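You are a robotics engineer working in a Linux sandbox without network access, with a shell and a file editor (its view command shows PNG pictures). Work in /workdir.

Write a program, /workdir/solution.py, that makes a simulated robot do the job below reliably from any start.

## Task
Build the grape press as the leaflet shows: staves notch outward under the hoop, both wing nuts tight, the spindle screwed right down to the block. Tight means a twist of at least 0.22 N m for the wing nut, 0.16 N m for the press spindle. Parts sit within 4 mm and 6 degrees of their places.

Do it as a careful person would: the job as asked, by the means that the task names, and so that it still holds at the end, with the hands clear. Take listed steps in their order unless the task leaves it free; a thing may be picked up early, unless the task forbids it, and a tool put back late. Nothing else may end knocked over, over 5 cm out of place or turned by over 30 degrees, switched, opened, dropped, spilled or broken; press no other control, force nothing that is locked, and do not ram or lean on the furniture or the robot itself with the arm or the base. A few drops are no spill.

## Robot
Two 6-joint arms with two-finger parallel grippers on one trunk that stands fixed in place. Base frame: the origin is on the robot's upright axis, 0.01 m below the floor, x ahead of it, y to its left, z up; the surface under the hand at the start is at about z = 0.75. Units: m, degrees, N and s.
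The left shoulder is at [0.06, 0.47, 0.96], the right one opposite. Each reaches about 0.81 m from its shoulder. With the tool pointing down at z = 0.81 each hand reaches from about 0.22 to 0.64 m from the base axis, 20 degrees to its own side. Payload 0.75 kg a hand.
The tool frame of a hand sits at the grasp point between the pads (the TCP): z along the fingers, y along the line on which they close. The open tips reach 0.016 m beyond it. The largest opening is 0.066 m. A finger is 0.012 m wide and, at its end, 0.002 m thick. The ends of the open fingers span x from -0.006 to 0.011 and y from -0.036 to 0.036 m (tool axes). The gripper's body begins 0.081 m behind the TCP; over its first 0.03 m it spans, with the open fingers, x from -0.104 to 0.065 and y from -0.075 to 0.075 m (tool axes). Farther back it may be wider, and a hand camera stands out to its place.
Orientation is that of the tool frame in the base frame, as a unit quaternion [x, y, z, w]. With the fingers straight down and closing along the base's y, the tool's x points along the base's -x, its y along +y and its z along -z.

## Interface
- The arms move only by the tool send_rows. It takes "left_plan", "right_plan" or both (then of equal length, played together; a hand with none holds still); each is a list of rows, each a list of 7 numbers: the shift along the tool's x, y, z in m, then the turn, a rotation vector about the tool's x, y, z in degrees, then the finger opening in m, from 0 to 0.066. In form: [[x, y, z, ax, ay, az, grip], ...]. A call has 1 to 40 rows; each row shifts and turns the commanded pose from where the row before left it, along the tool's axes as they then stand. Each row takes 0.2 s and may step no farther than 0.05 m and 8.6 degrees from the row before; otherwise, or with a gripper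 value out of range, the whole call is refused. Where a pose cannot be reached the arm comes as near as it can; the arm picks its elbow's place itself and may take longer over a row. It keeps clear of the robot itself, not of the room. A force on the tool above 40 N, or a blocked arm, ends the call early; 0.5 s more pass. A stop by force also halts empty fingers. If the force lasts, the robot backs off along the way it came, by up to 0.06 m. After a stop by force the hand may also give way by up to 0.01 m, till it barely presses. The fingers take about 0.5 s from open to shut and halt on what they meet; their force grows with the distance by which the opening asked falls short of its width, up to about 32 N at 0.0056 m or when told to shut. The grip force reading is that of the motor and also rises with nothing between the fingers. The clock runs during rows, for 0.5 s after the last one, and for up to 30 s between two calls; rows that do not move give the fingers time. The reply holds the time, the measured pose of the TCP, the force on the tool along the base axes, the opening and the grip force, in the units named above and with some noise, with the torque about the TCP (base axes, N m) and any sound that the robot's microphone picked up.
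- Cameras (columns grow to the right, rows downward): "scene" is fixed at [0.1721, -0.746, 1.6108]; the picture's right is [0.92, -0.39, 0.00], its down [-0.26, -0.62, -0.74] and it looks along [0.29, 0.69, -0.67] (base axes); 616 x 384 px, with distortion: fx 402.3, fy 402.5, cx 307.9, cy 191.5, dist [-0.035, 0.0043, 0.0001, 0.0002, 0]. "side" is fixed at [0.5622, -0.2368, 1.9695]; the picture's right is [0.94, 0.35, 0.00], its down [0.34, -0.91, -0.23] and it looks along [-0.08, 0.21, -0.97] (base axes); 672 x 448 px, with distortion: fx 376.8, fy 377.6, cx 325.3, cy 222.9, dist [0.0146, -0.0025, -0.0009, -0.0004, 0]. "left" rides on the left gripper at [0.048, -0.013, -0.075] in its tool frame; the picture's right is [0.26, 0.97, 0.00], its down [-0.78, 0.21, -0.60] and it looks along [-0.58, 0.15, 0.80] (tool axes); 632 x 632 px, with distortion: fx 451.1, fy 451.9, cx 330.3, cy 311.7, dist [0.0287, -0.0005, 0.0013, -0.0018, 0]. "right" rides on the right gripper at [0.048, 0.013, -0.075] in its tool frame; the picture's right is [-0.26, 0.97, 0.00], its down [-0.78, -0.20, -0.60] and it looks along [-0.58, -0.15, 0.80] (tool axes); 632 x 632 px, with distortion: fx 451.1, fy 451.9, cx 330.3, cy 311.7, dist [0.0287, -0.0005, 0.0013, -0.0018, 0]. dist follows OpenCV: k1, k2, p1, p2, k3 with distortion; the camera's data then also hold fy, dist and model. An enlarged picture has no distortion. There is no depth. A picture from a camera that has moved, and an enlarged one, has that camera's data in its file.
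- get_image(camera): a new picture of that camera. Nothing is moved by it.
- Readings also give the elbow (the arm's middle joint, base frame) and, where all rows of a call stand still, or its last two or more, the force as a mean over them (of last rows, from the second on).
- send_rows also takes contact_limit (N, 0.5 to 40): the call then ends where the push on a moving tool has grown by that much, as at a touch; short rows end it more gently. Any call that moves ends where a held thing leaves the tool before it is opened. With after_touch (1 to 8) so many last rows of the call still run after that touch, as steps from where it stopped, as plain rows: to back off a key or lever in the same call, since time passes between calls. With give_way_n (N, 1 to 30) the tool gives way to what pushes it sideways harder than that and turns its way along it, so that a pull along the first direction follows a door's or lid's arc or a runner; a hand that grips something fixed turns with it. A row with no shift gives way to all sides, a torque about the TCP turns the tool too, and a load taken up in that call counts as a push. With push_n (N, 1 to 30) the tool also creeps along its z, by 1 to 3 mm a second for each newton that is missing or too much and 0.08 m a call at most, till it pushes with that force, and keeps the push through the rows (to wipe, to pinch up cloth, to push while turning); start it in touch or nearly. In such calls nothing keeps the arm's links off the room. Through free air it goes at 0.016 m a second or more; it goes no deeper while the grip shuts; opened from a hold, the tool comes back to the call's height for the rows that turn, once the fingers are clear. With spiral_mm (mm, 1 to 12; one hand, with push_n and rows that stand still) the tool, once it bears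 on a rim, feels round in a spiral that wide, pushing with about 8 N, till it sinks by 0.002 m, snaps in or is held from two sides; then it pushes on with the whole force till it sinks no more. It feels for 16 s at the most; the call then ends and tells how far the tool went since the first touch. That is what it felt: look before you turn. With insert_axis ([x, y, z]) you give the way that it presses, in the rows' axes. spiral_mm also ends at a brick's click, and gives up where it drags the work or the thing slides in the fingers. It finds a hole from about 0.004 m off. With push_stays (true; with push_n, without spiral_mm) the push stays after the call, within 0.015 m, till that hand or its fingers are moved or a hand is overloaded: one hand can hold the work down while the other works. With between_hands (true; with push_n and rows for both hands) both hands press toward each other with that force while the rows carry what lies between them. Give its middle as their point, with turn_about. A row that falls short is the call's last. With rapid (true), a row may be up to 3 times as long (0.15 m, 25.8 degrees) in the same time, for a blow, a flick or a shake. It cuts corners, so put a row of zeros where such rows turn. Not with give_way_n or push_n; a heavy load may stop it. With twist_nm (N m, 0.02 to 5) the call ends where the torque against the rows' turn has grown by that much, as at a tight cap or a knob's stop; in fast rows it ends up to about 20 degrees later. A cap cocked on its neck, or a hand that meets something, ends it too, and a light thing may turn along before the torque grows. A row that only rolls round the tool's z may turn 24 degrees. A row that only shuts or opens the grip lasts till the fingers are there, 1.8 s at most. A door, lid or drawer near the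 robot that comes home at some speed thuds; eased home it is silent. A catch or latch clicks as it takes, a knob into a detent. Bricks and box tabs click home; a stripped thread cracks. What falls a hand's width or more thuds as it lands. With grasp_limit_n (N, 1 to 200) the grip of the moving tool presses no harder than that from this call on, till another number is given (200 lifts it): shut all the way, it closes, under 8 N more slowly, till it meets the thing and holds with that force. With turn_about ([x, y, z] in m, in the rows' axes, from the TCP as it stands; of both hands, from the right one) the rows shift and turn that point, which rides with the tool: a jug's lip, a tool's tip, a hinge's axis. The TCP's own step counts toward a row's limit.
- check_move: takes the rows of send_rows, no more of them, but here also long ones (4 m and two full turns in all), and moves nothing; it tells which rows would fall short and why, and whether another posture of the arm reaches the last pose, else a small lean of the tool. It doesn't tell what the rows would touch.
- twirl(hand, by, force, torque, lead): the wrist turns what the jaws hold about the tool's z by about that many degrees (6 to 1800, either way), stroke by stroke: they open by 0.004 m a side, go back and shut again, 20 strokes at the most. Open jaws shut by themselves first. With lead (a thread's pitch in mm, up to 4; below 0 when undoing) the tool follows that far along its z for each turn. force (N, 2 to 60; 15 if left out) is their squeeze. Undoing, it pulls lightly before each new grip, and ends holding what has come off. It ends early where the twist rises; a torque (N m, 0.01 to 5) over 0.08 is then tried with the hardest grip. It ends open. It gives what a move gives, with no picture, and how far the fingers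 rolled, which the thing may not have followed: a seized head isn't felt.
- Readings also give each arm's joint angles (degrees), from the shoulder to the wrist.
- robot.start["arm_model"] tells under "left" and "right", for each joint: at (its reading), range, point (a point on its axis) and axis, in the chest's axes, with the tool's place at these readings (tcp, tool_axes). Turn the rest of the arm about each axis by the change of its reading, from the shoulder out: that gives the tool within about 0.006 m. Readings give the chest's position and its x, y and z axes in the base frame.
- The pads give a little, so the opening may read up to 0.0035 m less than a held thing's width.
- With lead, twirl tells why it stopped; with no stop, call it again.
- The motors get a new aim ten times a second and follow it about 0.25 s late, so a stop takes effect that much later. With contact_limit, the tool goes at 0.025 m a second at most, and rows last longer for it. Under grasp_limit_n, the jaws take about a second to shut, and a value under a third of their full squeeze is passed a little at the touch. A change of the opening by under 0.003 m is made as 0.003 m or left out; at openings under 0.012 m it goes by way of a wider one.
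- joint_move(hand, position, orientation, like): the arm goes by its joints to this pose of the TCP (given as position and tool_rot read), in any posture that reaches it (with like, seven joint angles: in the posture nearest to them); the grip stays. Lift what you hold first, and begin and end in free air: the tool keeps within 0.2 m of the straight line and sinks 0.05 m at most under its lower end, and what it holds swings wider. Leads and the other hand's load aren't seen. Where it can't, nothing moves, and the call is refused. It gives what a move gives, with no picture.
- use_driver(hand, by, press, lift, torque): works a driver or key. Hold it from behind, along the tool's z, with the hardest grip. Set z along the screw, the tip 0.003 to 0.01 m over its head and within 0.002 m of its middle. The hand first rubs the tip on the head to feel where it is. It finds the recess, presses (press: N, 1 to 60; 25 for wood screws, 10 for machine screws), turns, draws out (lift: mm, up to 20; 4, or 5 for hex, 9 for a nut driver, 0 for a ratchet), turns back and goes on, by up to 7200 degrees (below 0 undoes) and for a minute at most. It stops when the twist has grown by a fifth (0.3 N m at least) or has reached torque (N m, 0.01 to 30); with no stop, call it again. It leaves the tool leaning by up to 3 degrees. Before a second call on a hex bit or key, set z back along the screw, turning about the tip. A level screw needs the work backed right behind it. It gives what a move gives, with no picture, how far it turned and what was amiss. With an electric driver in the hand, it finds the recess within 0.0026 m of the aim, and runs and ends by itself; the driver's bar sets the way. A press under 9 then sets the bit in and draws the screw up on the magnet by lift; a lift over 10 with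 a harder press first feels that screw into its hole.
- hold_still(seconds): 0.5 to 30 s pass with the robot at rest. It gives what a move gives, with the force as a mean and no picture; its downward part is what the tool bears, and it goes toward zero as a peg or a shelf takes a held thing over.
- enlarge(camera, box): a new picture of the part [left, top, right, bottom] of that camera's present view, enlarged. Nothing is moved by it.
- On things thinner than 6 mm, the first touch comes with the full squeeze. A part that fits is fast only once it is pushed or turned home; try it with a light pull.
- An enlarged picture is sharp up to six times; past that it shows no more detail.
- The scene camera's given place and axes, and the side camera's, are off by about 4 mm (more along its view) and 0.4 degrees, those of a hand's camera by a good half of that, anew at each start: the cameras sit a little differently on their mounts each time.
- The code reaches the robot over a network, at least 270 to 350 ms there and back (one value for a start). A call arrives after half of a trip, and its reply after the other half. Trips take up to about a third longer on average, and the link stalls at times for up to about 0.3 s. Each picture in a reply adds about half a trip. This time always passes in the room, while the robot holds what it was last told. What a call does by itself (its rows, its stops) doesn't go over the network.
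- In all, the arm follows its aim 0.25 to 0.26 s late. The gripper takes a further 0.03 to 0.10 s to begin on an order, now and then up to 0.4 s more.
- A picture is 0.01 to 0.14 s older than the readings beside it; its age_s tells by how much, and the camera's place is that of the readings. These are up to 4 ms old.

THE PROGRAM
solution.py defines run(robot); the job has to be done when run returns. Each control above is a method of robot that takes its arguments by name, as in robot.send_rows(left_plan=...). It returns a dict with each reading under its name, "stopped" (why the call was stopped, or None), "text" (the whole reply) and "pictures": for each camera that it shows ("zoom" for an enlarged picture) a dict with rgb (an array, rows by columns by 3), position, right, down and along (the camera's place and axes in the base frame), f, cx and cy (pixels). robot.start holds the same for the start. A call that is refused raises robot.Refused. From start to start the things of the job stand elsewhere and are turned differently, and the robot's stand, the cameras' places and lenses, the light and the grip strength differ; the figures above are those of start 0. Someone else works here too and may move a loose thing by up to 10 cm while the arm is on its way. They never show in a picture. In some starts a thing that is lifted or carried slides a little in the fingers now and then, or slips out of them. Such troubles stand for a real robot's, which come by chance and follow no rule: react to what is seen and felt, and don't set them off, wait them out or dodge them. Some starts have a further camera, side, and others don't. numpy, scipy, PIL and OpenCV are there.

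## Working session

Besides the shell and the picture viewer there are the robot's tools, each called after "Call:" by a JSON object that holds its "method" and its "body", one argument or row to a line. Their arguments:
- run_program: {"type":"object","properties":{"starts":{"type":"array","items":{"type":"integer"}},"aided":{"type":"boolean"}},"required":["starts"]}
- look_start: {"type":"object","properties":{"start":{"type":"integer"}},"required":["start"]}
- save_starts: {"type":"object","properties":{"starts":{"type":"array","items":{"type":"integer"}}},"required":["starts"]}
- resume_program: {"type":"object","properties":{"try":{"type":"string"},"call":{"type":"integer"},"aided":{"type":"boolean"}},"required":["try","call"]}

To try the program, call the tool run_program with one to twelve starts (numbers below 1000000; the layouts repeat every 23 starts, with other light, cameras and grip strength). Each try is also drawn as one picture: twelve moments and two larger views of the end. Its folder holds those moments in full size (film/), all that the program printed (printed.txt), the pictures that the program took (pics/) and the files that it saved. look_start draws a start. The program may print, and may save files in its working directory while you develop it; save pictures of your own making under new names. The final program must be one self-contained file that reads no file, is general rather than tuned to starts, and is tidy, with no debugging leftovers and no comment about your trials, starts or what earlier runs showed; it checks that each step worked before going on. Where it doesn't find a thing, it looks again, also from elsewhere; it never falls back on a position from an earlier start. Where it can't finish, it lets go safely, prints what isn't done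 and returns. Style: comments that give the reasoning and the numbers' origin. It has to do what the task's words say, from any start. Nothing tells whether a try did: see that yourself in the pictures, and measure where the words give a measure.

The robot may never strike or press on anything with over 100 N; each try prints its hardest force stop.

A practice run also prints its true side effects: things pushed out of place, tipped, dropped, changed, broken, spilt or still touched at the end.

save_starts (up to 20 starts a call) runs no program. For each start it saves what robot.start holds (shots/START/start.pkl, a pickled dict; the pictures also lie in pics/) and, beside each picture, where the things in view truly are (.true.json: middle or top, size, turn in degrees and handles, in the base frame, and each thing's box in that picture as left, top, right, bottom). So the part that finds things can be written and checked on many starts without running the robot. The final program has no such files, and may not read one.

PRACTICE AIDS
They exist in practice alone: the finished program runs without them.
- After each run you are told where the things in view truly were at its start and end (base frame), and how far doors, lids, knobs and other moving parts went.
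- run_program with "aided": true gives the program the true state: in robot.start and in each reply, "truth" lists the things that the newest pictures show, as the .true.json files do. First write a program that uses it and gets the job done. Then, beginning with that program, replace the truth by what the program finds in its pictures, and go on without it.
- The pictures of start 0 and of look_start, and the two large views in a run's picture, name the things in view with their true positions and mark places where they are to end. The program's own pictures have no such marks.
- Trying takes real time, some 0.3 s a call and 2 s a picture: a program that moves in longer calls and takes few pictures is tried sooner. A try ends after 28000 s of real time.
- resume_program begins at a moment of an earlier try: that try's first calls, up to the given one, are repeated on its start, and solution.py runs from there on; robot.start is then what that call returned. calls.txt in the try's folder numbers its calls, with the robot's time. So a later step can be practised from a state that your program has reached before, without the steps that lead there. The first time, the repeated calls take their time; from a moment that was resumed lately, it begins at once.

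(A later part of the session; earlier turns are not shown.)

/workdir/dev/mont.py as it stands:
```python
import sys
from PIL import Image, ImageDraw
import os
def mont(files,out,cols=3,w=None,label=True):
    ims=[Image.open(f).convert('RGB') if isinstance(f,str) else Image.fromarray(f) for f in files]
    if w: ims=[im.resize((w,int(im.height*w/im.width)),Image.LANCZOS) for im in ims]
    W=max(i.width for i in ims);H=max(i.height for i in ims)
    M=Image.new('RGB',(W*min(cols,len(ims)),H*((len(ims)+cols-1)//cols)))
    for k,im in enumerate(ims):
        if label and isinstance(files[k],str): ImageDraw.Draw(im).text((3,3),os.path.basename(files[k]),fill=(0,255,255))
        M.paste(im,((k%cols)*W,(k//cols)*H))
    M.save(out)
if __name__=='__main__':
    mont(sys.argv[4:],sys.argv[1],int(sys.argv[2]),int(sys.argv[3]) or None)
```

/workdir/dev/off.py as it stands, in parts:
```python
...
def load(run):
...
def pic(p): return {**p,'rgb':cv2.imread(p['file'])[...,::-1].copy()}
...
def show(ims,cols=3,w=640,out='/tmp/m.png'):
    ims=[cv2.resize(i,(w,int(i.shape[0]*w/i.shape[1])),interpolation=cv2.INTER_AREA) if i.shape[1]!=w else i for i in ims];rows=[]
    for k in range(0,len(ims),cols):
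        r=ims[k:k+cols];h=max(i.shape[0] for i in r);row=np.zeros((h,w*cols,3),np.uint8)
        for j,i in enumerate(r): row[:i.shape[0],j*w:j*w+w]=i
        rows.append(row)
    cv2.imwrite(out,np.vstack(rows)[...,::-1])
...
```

```bash
cd /workdir; cat > dev/t2.py <<'E'
from off import *
ims=[]
for run,calls in(('041_start1',[475,623]),('041_start5',[149]),('041_start8',[219,349]),('041_start12',[300]),('041_start15',[424,481]),('041_start17',[678])):
    L,P=load(run)
    for c in calls:
        f=min(glob.glob(f'/workdir/runs/{run}/sv_*.pkl'),key=lambda f:abs(int(f.split('_')[-1][:-4])-c));d=pickle.load(open(f,'rb'))
        for k in(1,4,7):
            p=[p for p in P if p['call']==d['views'][k]['call']][0];im=pic(p)['rgb']
            if k==7: im=im[40:360,80:560].copy()
            cv2.putText(im,f'{run} {c}',(5,25),0,.9,(0,255,0),2);ims.append(im)
show(ims[:15],3,520);show(ims[15:],3,520,'/tmp/m2.png')
E
rm -f /tmp/m.png /tmp/m2.png; dev/py t2.py
```

```text
(no output)
```

View /tmp/m.png

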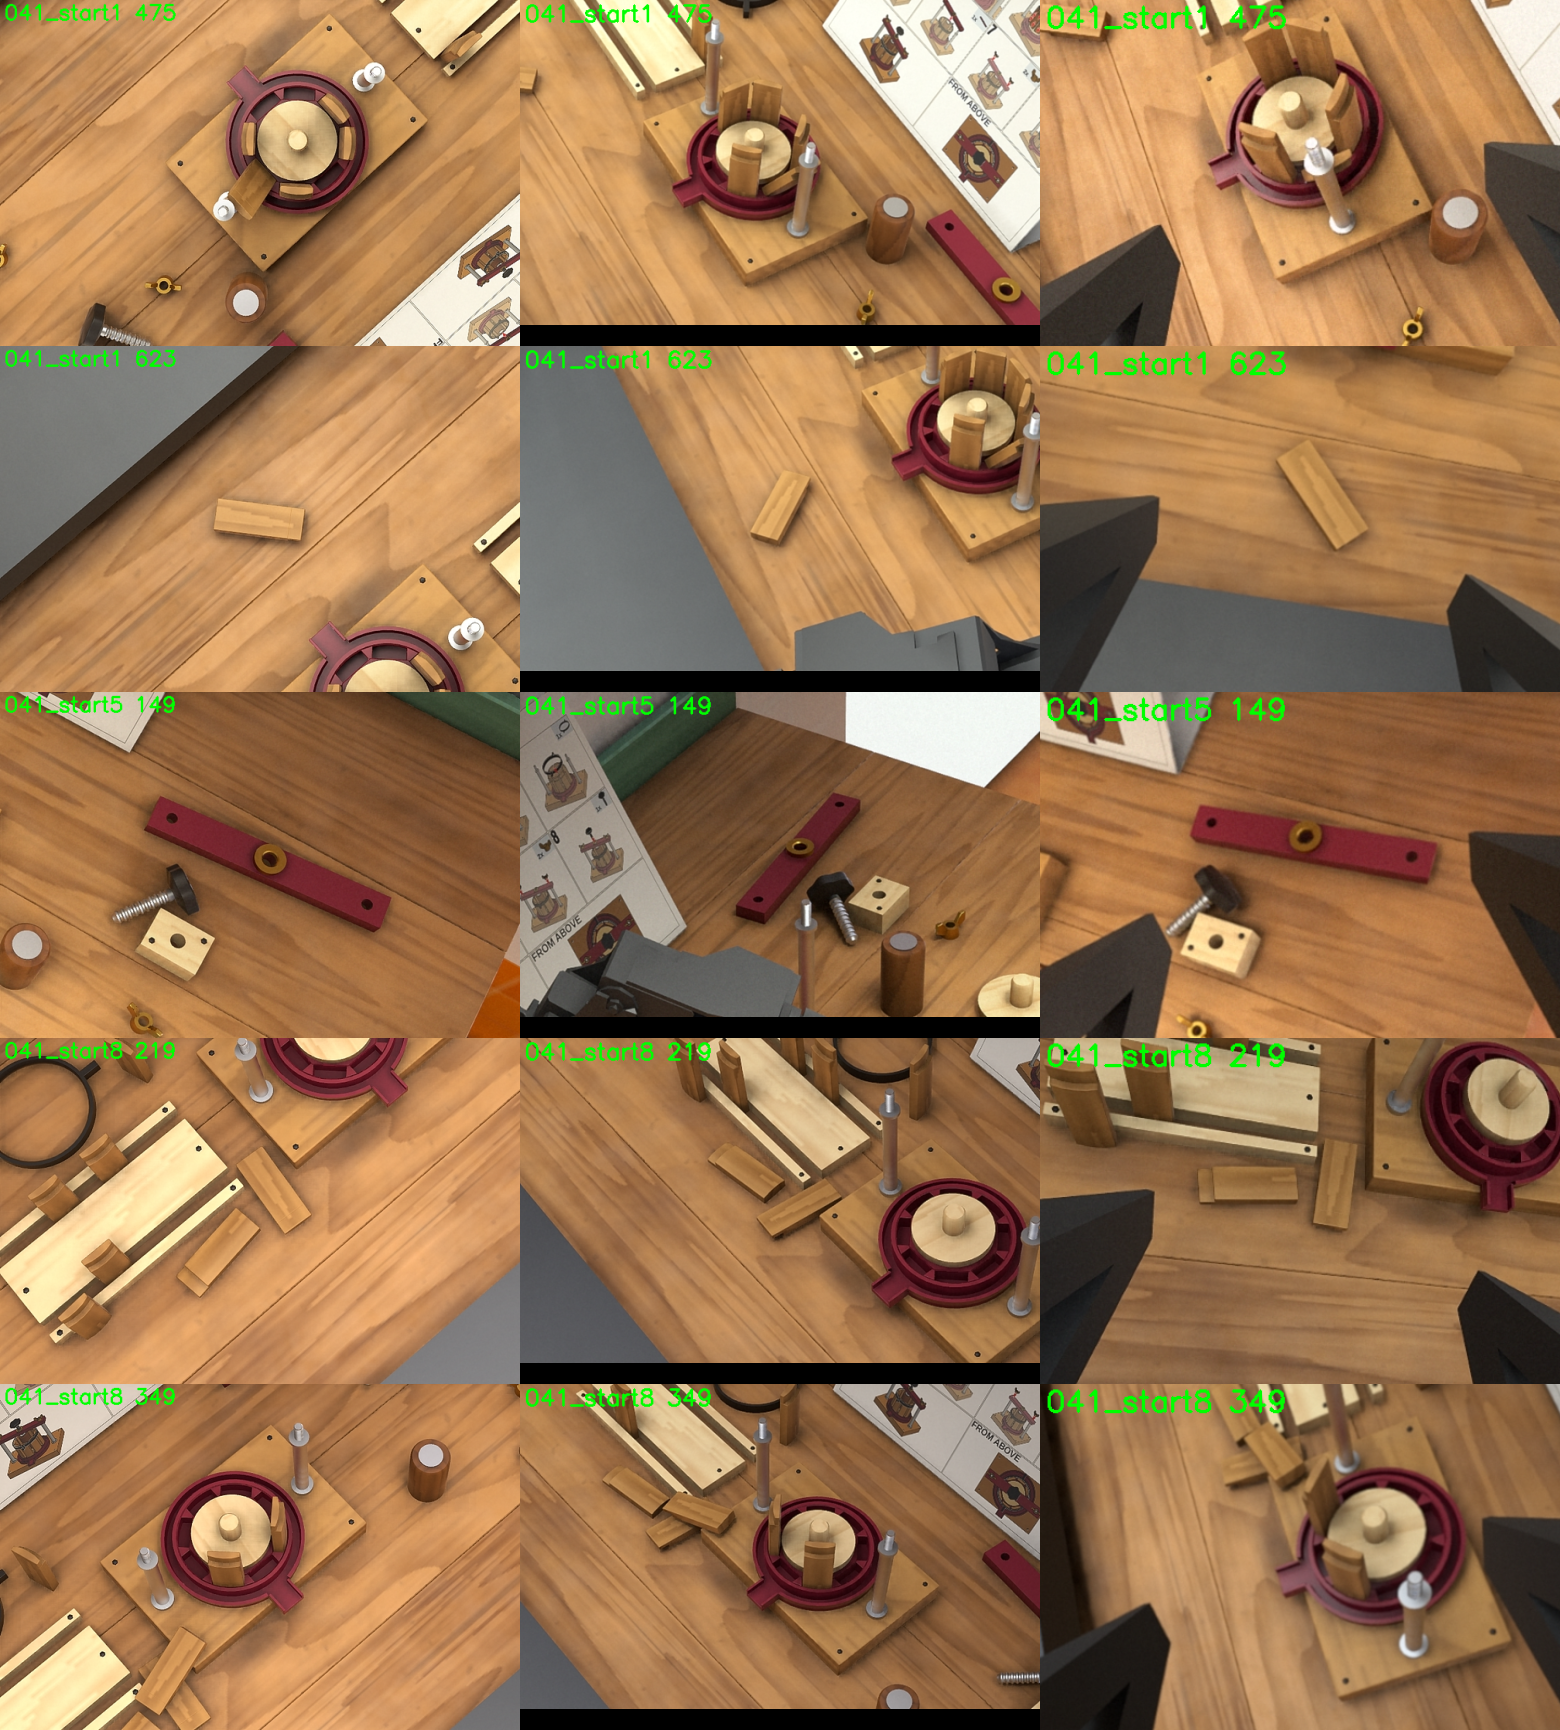

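View /tmp/m2.png

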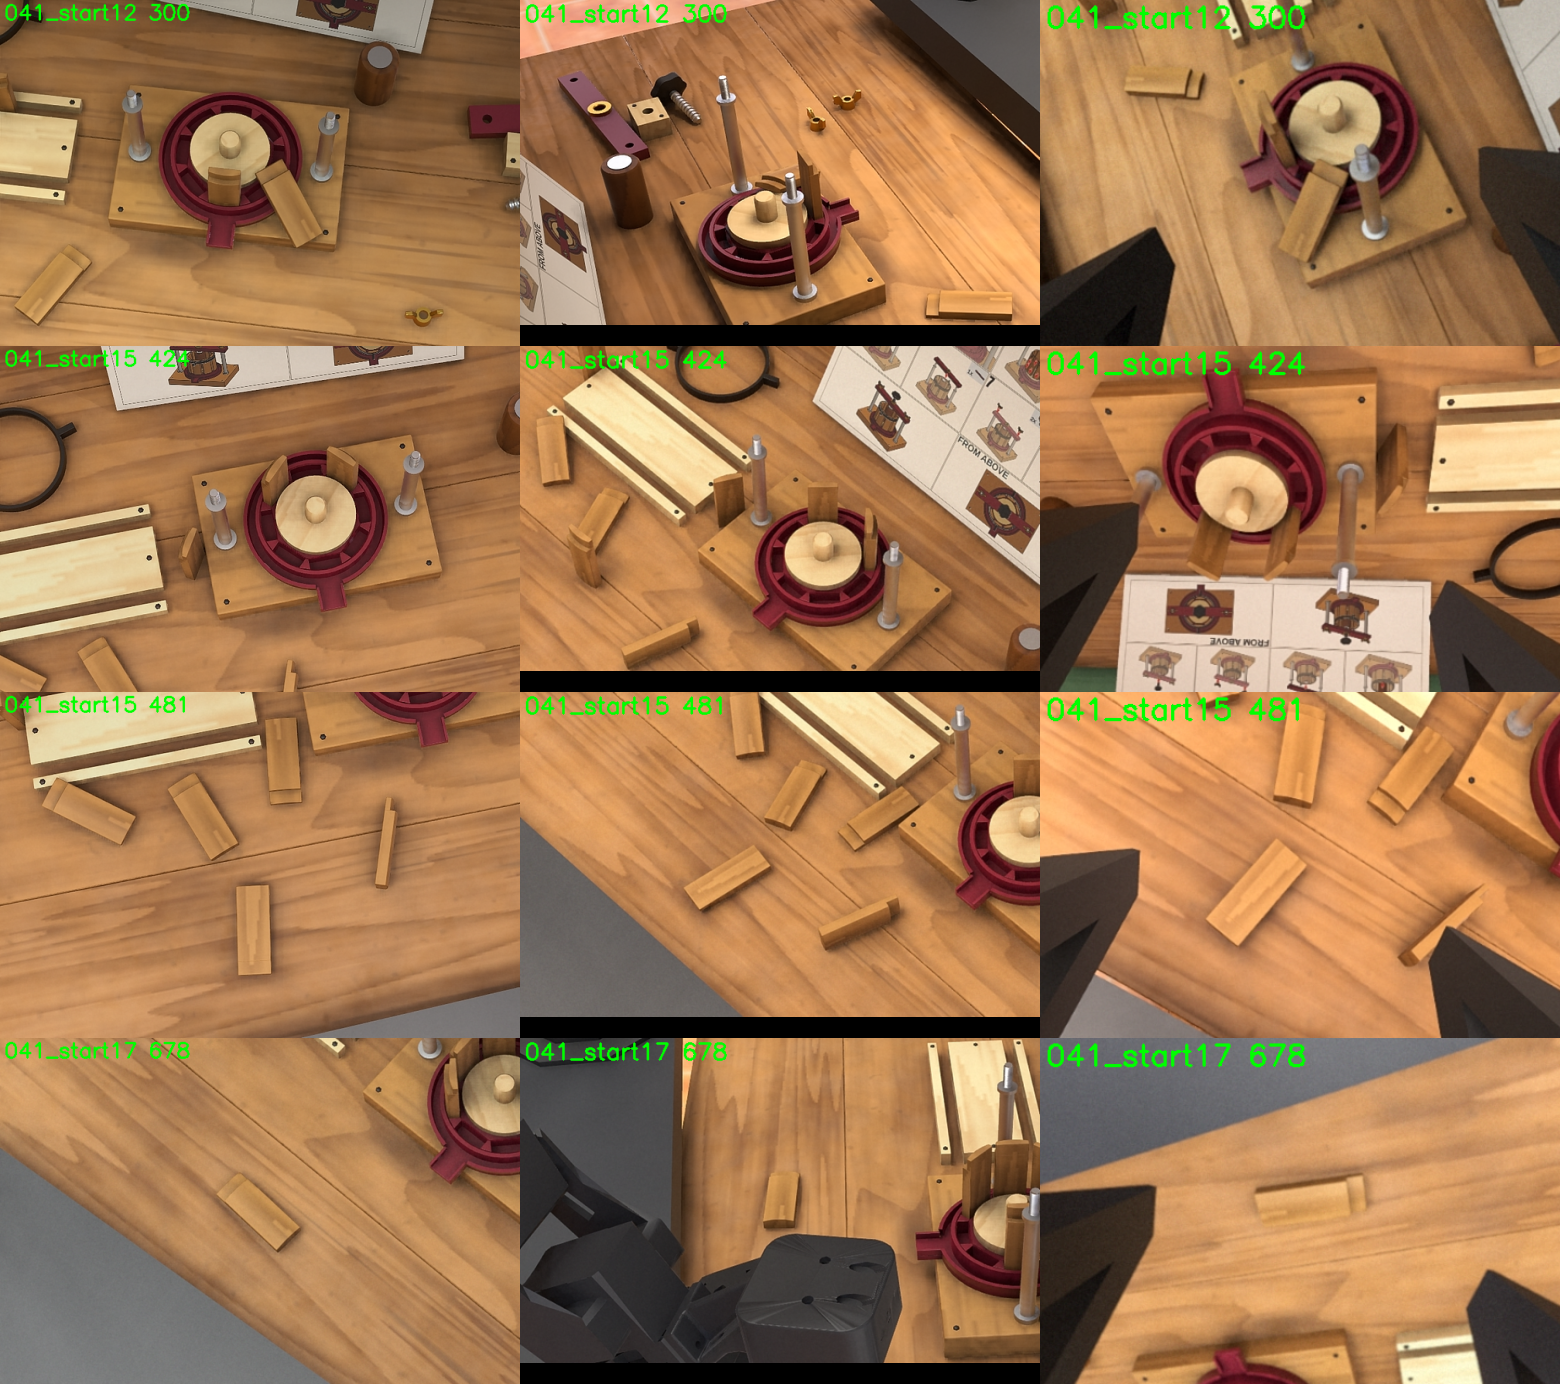

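```bash
cd /workdir; ls; wc -l src/*; cat src/p1_shapes.py
```

```text
dev
pics
runs
shots
solution.py
src
start0
   361 src/p1_shapes.py
   292 src/p2_vision.py
   317 src/p3_arm.py
   341 src/p4_plan.py
   246 src/p5_find.py
   218 src/p6_job.py
   150 src/p7_screw.py
   112 src/p8_run.py
  2037 total
"""Build the grape press with two soft, roughly calibrated arms.

The plan follows the leaflet: plate, eight staves, hoop, block, beam, wing nuts, spindle.

* Every thing has a mesh, and is found by laying the mesh's outline on the edges in pictures.
* The press base is screwed down, so it serves as the calibration target: pictures of it tell
  how far each arm and camera truly is from its readings.
* Grasps are chosen so that both ends of a carry are in reach and clear of everything else.
  Where no such grasp exists, the part is set down on a free spot and taken anew.
* The press stands too far off for an upright tool, so threads are turned by swinging the
  leaning hand round the thread's axis, stroke by stroke.

Lengths are in mm and angles in degrees; only calls to the robot use metres. A pose is a 4 x 4
matrix. The sizes of the parts come from fitting these meshes to close pictures of them.
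"""
import functools
import itertools
from collections import namedtuple

import cv2
import numpy as np
from numpy.linalg import inv, norm
from scipy.spatial.transform import Rotation

X, Y, Z = np.eye(3)
ORIGIN = np.zeros(3)


class Trouble(Exception):
    """A step did not work; the text says which."""


class Lost(Trouble):
    """A thing is not where it was, or has slipped out of the fingers."""

    def __init__(self, thing):
        super().__init__(f'the {thing.kind.name} keeps getting lost')
        self.thing = thing


# ---------------------------------------------------------------------------------------------
# Poses. All helpers also take stacks of vectors or poses.
# ---------------------------------------------------------------------------------------------

def shift(by):
    by = np.asarray(by, float)
    pose = np.zeros(by.shape[:-1] + (4, 4)) + np.eye(4)
    pose[..., :3, 3] = by
    return pose


def turn(by, about=ORIGIN):
    """The pose that turns by a rotation vector about a point."""
    by = np.asarray(by, float)
    rot = Rotation.from_rotvec(by.reshape(-1, 3), degrees=True).as_matrix().reshape(by.shape + (3,))
    pose = shift(about - rot @ about)
    pose[..., :3, :3] = rot
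    return pose


def yaw(angle, about=ORIGIN):
    return turn(np.multiply.outer(angle, Z), about)


def twist(six):
    """The pose for three shifts and a rotation vector."""
    return shift(six[..., :3]) @ turn(six[..., 3:])


def untwist(pose):
    rot = Rotation.from_matrix(pose[..., :3, :3]).as_rotvec(degrees=True)
    return np.concatenate([pose[..., :3, 3], rot], -1)


def above(pose, height):
    return shift(height * Z) @ pose


def place_of(pose):
    return pose[..., :3, 3]


def apply(pose, points):
    points = np.asarray(points)
    offset = place_of(pose) if points.ndim == 1 else place_of(pose)[..., None, :]
    return points @ np.swapaxes(pose[..., :3, :3], -1, -2) + offset


def heading(vector):
    return np.degrees(np.arctan2(vector[..., 1], vector[..., 0]))


def lean(pose):
    """The angle between a pose's z and the vertical."""
    return np.degrees(np.arccos(np.clip(pose[..., 2, 2], -1, 1)))


def wrap(angle, period=360):
    return (angle + period / 2) % period - period / 2


# ---------------------------------------------------------------------------------------------
# Meshes (for seeing) and solids (for keeping clear)
# ---------------------------------------------------------------------------------------------

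def lathe(profile, at=(0, 0), n=24):
    """A loft (a stack of rings of points) from (radius, height) pairs."""
    a = np.arange(n) * 2 * np.pi / n
    grow = 1 + (np.pi / n) ** 2 / 3  # gives the polygon the circle's mean radius
    return np.array([np.c_[at[0] + grow * r * np.cos(a), at[1] + grow * r * np.sin(a), np.full(n, z)]
                     for r, z in profile])


def prism(corners, z0, z1):
    corners = np.array(corners, float)
    middle = 0 * corners + corners.mean(0)
    return np.array([np.c_[ring, np.full(len(ring), z)]
                     for ring, z in ((middle, z0), (corners, z0), (corners, z1), (middle, z1))])


def slab(corners, half_width):
    """A prism along y, from corners in x and z."""
    return prism(corners, -half_width, half_width)[..., [0, 2, 1]] * [1, -1, 1]


def cuboid(x0, x1, y0, y1, z0, z1):
    return prism([(x0, y0), (x1, y0), (x1, y1), (x0, y1)], z0, z1)


class Mesh:
    """Quads with their normals, and edges as (end, end, normal of one face, of the other)."""

    def __init__(self, lofts):
        quads, normals, edges = [], [], []
        for loft in lofts:
            beside = np.roll(loft, -1, 1)
            quad = np.stack([loft[:-1], beside[:-1], beside[1:], loft[1:]], 2)
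            normal = np.cross(quad[:, :, 2] - quad[:, :, 0], quad[:, :, 3] - quad[:, :, 1])
            normal = np.where(normal.any(2, keepdims=True), normal, np.roll(normal, 1, 0))  # no area, no bend
            normal /= norm(normal, axis=2, keepdims=True) + 1e-12
            quads.append(quad.reshape(-1, 4, 3))
            normals.append(normal.reshape(-1, 3))
            edges.append(np.stack([loft[1:-1], beside[1:-1], normal[:-1], normal[1:]], 2))
            edges.append(np.stack([beside[:-1], beside[1:], normal, np.roll(normal, -1, 1)], 2))
        self.quads, self.normals = np.concatenate(quads), np.concatenate(normals)
        self.edges = np.concatenate([edge.reshape(-1, 4, 3) for edge in edges])
        self.sharp = (self.edges[:, 2] * self.edges[:, 3]).sum(1) < 0.72  # bent by more than 44 degrees
        self.corners = np.unique(self.quads.reshape(-1, 3).round(2), axis=0)
        self.half = np.ptp(self.corners, axis=0) / 2
        self.middle = self.corners.min(0) + self.half
        self.radius = norm(self.corners - self.middle, axis=1).max()

    def dots(self, spacing):
        """Points all over the surface: of each cell of a grid, the outermost."""
        dots = []
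        for a, b, c, d in self.quads:
            s = np.linspace(0, 1, int(2 * max(norm(b - a), norm(c - d)) / spacing) + 2)[:, None, None]
            t = np.linspace(0, 1, int(2 * max(norm(d - a), norm(c - b)) / spacing) + 2)[:, None]
            dots.append(((a + s * (b - a)) * (1 - t) + (d + s * (c - d)) * t).reshape(-1, 3))
        dots = np.concatenate(dots)
        dots = dots[np.argsort(-norm(dots - self.middle, axis=1))]
        return dots[np.unique(np.round(dots / spacing).astype(int), axis=0, return_index=True)[1]]


def box(x0, x1, y0, y1, z0, z1):
    return 'box', np.float32([x0, y0, z0]), np.float32([x1, y1, z1]), None


def tube(r0, r1, z0, z1, y=0):
    """A tube along z; with r0 = 0, a cylinder."""
    return 'tube', np.float32([r0 or -r1, z0]), np.float32([r1, z1]), y


def distance(solid, x, y, z):
    """How far points are from a solid; below 0 inside it."""
    form, low, high, axis_y = solid
    coords = (x, y, z) if form == 'box' else (np.sqrt(x * x + (y - axis_y) ** 2), z)
    beyond = [np.maximum(a - c, c - b) for a, b, c in zip(low, high, coords)]
    return np.sqrt(sum(np.maximum(b, 0) ** 2 for b in beyond)) + np.minimum(np.max(beyond, 0), 0)


# ---------------------------------------------------------------------------------------------
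# The things. Each has its origin under its middle when it stands as in the finished press.
# ---------------------------------------------------------------------------------------------

# Heights above the table, in the press; its x points away from the spout, the posts lie on y.
BOARD_TOP, POCKET_FLOOR, TRAY_TOP, COLLAR_TOP, STUD_TOP = 29.2, 36, 53.6, 165.3, 192.4
POST_Y, STAVE_RADIUS = 105, 54.8
# Heights in the parts.
PLATE_THICK, PLATE_HIGH, STAVE_STEP, STAVE_HIGH, BLOCK_HIGH = 11.8, 41, 81, 95, 85.2
BEAM_THICK, BOSS_TOP, KNOB_FOOT, KNOB_TOP = 16, 22, 70.8, 82.9
NUT_LEAD_IN, SPINDLE_LEAD_IN = 2, 26  # so far they slide on before the thread takes
RACK_HIGH, HOLDER_HIGH, LEAFLET_HIGH = 18, 28.4, 268


def base_mesh():
    lofts = [cuboid(-85, 85, -130, 130, 1, BOARD_TOP), cuboid(-104.7, -80, -11, 11, BOARD_TOP, POCKET_FLOOR),
             lathe([(0, BOARD_TOP), (82, BOARD_TOP), (82, 45.8), (77.5, 45.8), (77.5, POCKET_FLOOR),
                    (67.9, POCKET_FLOOR), (67.9, TRAY_TOP), (62.1, TRAY_TOP), (62.1, POCKET_FLOOR),
                    (0, POCKET_FLOOR)], n=48)]
    # The pockets lie between a ring and an octagon, parted by wedges.
    corners = yaw(22.5 + 45 * np.arange(8))
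    lofts.append(prism(apply(corners, 51.3 * X)[:, :2], POCKET_FLOOR, TRAY_TOP))
    wedge = prism([(50.4, -1.46), (61.9, -6.33), (61.9, 6.33), (50.4, 1.46)], POCKET_FLOOR, TRAY_TOP)
    lofts += [wedge @ corner[:3, :3].T for corner in corners]
    for side in (-1, 1):
        lofts.append(lathe([(0, BOARD_TOP), (13, BOARD_TOP), (13, 36), (8, 36), (8, 161.5), (11.1, 161.5),
                            (11.1, COLLAR_TOP), (4.75, COLLAR_TOP), (4.75, STUD_TOP - 1),
                            (3.85, STUD_TOP), (0, STUD_TOP)], (0, side * POST_Y)))
        lofts.append(cuboid(-104.7, -80, side * 12.5 - 1.5, side * 12.5 + 1.5, BOARD_TOP, 41))
    return Mesh(lofts)


def stave_mesh():
    """Flat towards -x; rounded and notched at the top towards +x, which is to face outward."""
    def section(apex, radius):
        arc = [(apex - radius + np.sqrt(radius ** 2 - y ** 2), y) for y in np.linspace(-17.1, 17.1, 9)]
        return [(-7, 17.1), (-7, -17.1)] + arc
    return Mesh([np.concatenate([prism(section(7, 57), 1, STAVE_STEP)[:3],
                                 prism(section(1.15, 55), STAVE_STEP, STAVE_HIGH)[1:]])])


def hoop_mesh():
    wall = [(58.4, 0), (62.5, 0), (62.5, 14), (58.4, 14)]
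    return Mesh([lathe(wall + wall[:2], n=48),
                 cuboid(62, 82.5, -3.9, 3.9, 0, 14), cuboid(-82.5, -62, -3.9, 3.9, 0, 14)])


def beam_mesh():
    boss = [(0, BEAM_THICK), (16, BEAM_THICK), (16, BOSS_TOP), (8.8, BOSS_TOP), (7.4, 20), (7.4, BEAM_THICK)]
    hole = [(5.7, BEAM_THICK + 0.05), (5.6, BEAM_THICK + 0.05), (5.6, 0)]
    return Mesh([cuboid(-18, 18, -125, 125, 0, BEAM_THICK), lathe(boss),
                 lathe(hole, (0, POST_Y)), lathe(hole, (0, -POST_Y))])


def nut_mesh():
    wing = slab([(8.7, 3.6), (19.9, 10.4), (20.5, 11.4), (20.6, 22.4), (13.8, 22.5), (7.5, 12.4)], 2.2)
    return Mesh([lathe([(5.1, 0), (10.5, 0), (9, 12.7), (5.1, 12.7), (5.1, 0)]), wing, wing * [-1, -1, 1]])


def spindle_mesh():
    knob = lathe([(0, 68), (26.7, KNOB_FOOT), (26.7, KNOB_TOP), (0, 85.6)], n=48)
    knob[..., :2] *= (1 - 0.068 * (1 - np.cos(np.arange(48) * np.pi / 4)))[:, None]  # six lobes
    ridges = [(r, z + dz) for z in np.arange(7.4, 60, 6) for r, dz in ((5.5, -2.3), (7, -0.8), (7, 0.8), (5.5, 2.3))]
    return Mesh([knob, lathe([(0, 0), (5.5, 0), *ridges, (5.5, 59.1), (7, 60.6), (7, 69)], n=12)])


def grounded(mesh, pose):
    """A pose shifted so that the mesh lies on the plane z = 0, over the origin."""
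    return shift(-np.r_[apply(pose, mesh.middle[2] * Z)[:2], apply(pose, mesh.corners)[:, 2].min()]) @ pose


class Kind:
    """What things of one kind share.

    period: the turn about z after which it looks the same (0 for round things).
    tint: weights for the logarithms of red, green and blue that give about 1 more on it than on the table.
    pinches: where it can be taken; things without any are fixed.
    tips: the turns from upright that give the ways it can lie on the table.
    twins: the turns after which it looks nearly the same.
    """

    def __init__(self, name, mesh, solids, period=360, tint=None, pinches=(), tips=(ORIGIN,), twins=(), kg=0.04):
        self.name, self.mesh, self.solids, self.period = name, mesh, solids, period
        self.tint, self.pinches, self.kg = tint, pinches, kg
        self.dots = mesh.dots(8 if pinches else 20)
        self.few_dots = self.dots[::len(self.dots) // 40 + 1]
        self.twins = turn([ORIGIN, *twins], mesh.middle)
        self.rests = np.array([grounded(mesh, tip) for tip in turn(tips)])


# The point between the fingertips, the line on which they close, the width there, how much less
# firm it is (as a cost for planning), and how far the fingertips go past the point.
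Pinch = namedtuple('Pinch', 'point line width cost bite', defaults=(0, 0))


def across(height, width, angles, cost=0):
    """Pinches across the z axis."""
    return [Pinch(height * Z, apply(yaw(angle), X), width, cost) for angle in angles]


PALE, OCHRE, RED, GREY = (-2, 2, 2), (0, 7, -7), (3, -3, 0), (-3, -0.5, 3)
BASE = Kind('press base', base_mesh(),
            [box(-85, 85, -130, 130, 0, BOARD_TOP), box(-105, -80, -14, 14, BOARD_TOP, 41),
             tube(0, 82, 0, 46), tube(0, 68, 0, TRAY_TOP)]
            + [tube(0, r, z0, z1, y) for y in (-POST_Y, POST_Y)
               for r, z0, z1 in ((8, 0, 162), (11, 161, COLLAR_TOP), (5, COLLAR_TOP, STUD_TOP))])
PLATE = Kind('pressing plate',
             Mesh([lathe([(0, 1.2), (45.3, 1.2), (45.3, PLATE_THICK), (12, PLATE_THICK), (12, 37.8),
                          (10.1, PLATE_HIGH), (0, PLATE_HIGH)], n=36)]),
             [tube(0, 45.3, 0, PLATE_THICK), tube(0, 12, 0, PLATE_HIGH)], 0, PALE,
             across(28, 24, range(0, 180, 15)))
STAVE = Kind('oak stave', stave_mesh(),
             [box(-7, 4.5, -17.1, 17.1, 0, STAVE_STEP), box(-7, 7, -10, 10, 0, STAVE_STEP),
              box(-7, 0.5, -17.1, 17.1, 0, STAVE_HIGH)], 360, OCHRE,
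             [Pinch((-0.4, y, 73), X, 13.6) for y in (-9, 0, 9)] + [Pinch((-3, y, 88.5), X, 8) for y in (-6, 0, 6)]
             + [Pinch((x, 0, z), Y, 34.2, cost) for x, z, cost in ((-1.5, 74, 0), (2, 75, 1), (-4.3, 89, 0))]
             # From corner to corner, for pockets that no arm faces; and lower down, for a stave that has fallen.
             + [Pinch((-1.3, 0, 71), apply(yaw(angle), Y), 36, 8, 7) for angle in (-19, 19)]
             + [Pinch((-1.5, y, z), line, width, 4) for z in (12, 45)
                for y, line, width in ((0, Y, 34.2), (-9, X, 13.6), (9, X, 13.6))],
             [ORIGIN, -90 * Y, 90 * Y, 90 * X, -90 * X], 180 * np.eye(3))
HOOP = Kind('iron hoop', hoop_mesh(),
            [tube(58.4, 62.5, 0, 14), box(62, 82.5, -3.9, 3.9, 0, 14), box(-82.5, -62, -3.9, 3.9, 0, 14)],
            180, GREY, [Pinch((side * x, 0, z), Y, 7.8, cost) for side in (-1, 1) for x, z, cost in ((73, 7, 0), (77, 9, 8))]
            + [Pinch(60.45 * way + 7 * Z, way, 4.1) for way in apply(yaw(np.arange(0, 360, 7.5)), X)], kg=0.2)
BLOCK = Kind('pressing block',
             Mesh([lathe([(0, 0), (22.8, 0), (22.8, 80.2), (21.1, 83.2), (14.1, 83.2), (14.1, BLOCK_HIGH),
                          (0, BLOCK_HIGH)], n=32)]),
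             [tube(0, 22.8, 0, BLOCK_HIGH)], 0, OCHRE,
             across(68, 45.6, range(0, 180, 15)), [ORIGIN, 90 * X], [180 * X], 0.1)
BEAM = Kind('press beam', beam_mesh(),
            [box(-18, 18, -125, 125, 0, BEAM_THICK), tube(0, 16, 0, BOSS_TOP)], 180, RED,
            across(8, 36, [0]) + across(20.5, 32, range(15, 180, 15), 1), kg=0.3)
NUT = Kind('wing nut', nut_mesh(), [tube(0, 10, 0, 12.7), box(-20.6, 20.6, -2.2, 2.2, 8, 22.5)], 180, OCHRE,
           across(7, 19.4, [90]))
SPINDLE = Kind('press spindle', spindle_mesh(), [tube(0, 7, 0, 71), tube(0, 26.3, KNOB_FOOT, KNOB_TOP)], 60,
               GREY, across(77, 52.6, [0, 60, 120]) + across(58, 14, range(0, 180, 20)) + across(42, 14, range(0, 180, 20))
               + [Pinch(apply(yaw(angle), (17, 0, 77)), Z, 14) for angle in range(0, 360, 30)],
               [75 * X, ORIGIN], [15 * Z, 30 * Z, 45 * Z], 0.1)
RACK_BARS = (-65, -53), (-37, 37), (53, 65)
RACK = Kind('stave rack', Mesh([cuboid(*span, -125, 125, 1, RACK_HIGH) for span in RACK_BARS]),
            [box(*span, -125, 125, 0, RACK_HIGH) for span in RACK_BARS], 180, PALE)
HOLDER = Kind('spindle holder',
              Mesh([cuboid(-22, 22, -30, 30, 1, HOLDER_HIGH),
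                    lathe([(7.3, HOLDER_HIGH + 0.05), (7.2, HOLDER_HIGH + 0.05), (7.2, 1)])]),
              [tube(7.3, 22, 0, HOLDER_HIGH)] + [box(-22, 22, y, y + 22, 0, HOLDER_HIGH) for y in (-30, 8)],
              180, PALE)
LEAFLET = Kind('leaflet', Mesh([slab([(0, 0), (3, 0), (151, LEAFLET_HIGH), (148, LEAFLET_HIGH)], 211)]),
               [box(0.55 * z, 193, -211, 211, z, z + 27) for z in range(0, LEAFLET_HIGH, 27)])
# The robot's own platform, in the base frame, grown by the 13 mm that the cameras may misplace the table by.
STAND = Kind('platform', Mesh([cuboid(-220, 193, -613, 613, 700, 848)]), [box(-220, 193, -613, 613, 700, 848)])

# In the order of searching: what is easy to see comes first and then misleads no more.
STOCK = {RACK: 1, HOOP: 1, PLATE: 1, BEAM: 1, HOLDER: 1, BLOCK: 1, NUT: 2, SPINDLE: 1, STAVE: 8}


class Thing:
    def __init__(self, kind, pose, seat=None):
        self.kind, self.pose = kind, pose
        self.seat = seat  # its pose in the finished press, once it is there

    @property
    def rests(self):
        """The way to rest that is meant for it and, if it is nearer to another, that one."""
        alike = self.kind.rests[:, None] @ yaw(np.arange(0, 360, self.kind.period or 3))
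        likeness = alike[..., 2, :3] @ self.pose[2, :3]
        return [alike[k, likeness[k].argmax()] for k in np.unique([0, likeness.max(1).argmax()])]

    @property
    def loose(self):
        """How much less sure its height and lean are than those of a thing that rests flat."""
        return 1 if self.rests[-1][2, :3] @ self.pose[2, :3] > np.cos(np.radians(3)) else 8

    @property
    def body(self):
        return self.kind.mesh, self.pose

    @property
    def middle(self):
        return apply(self.pose, self.kind.mesh.middle)
```

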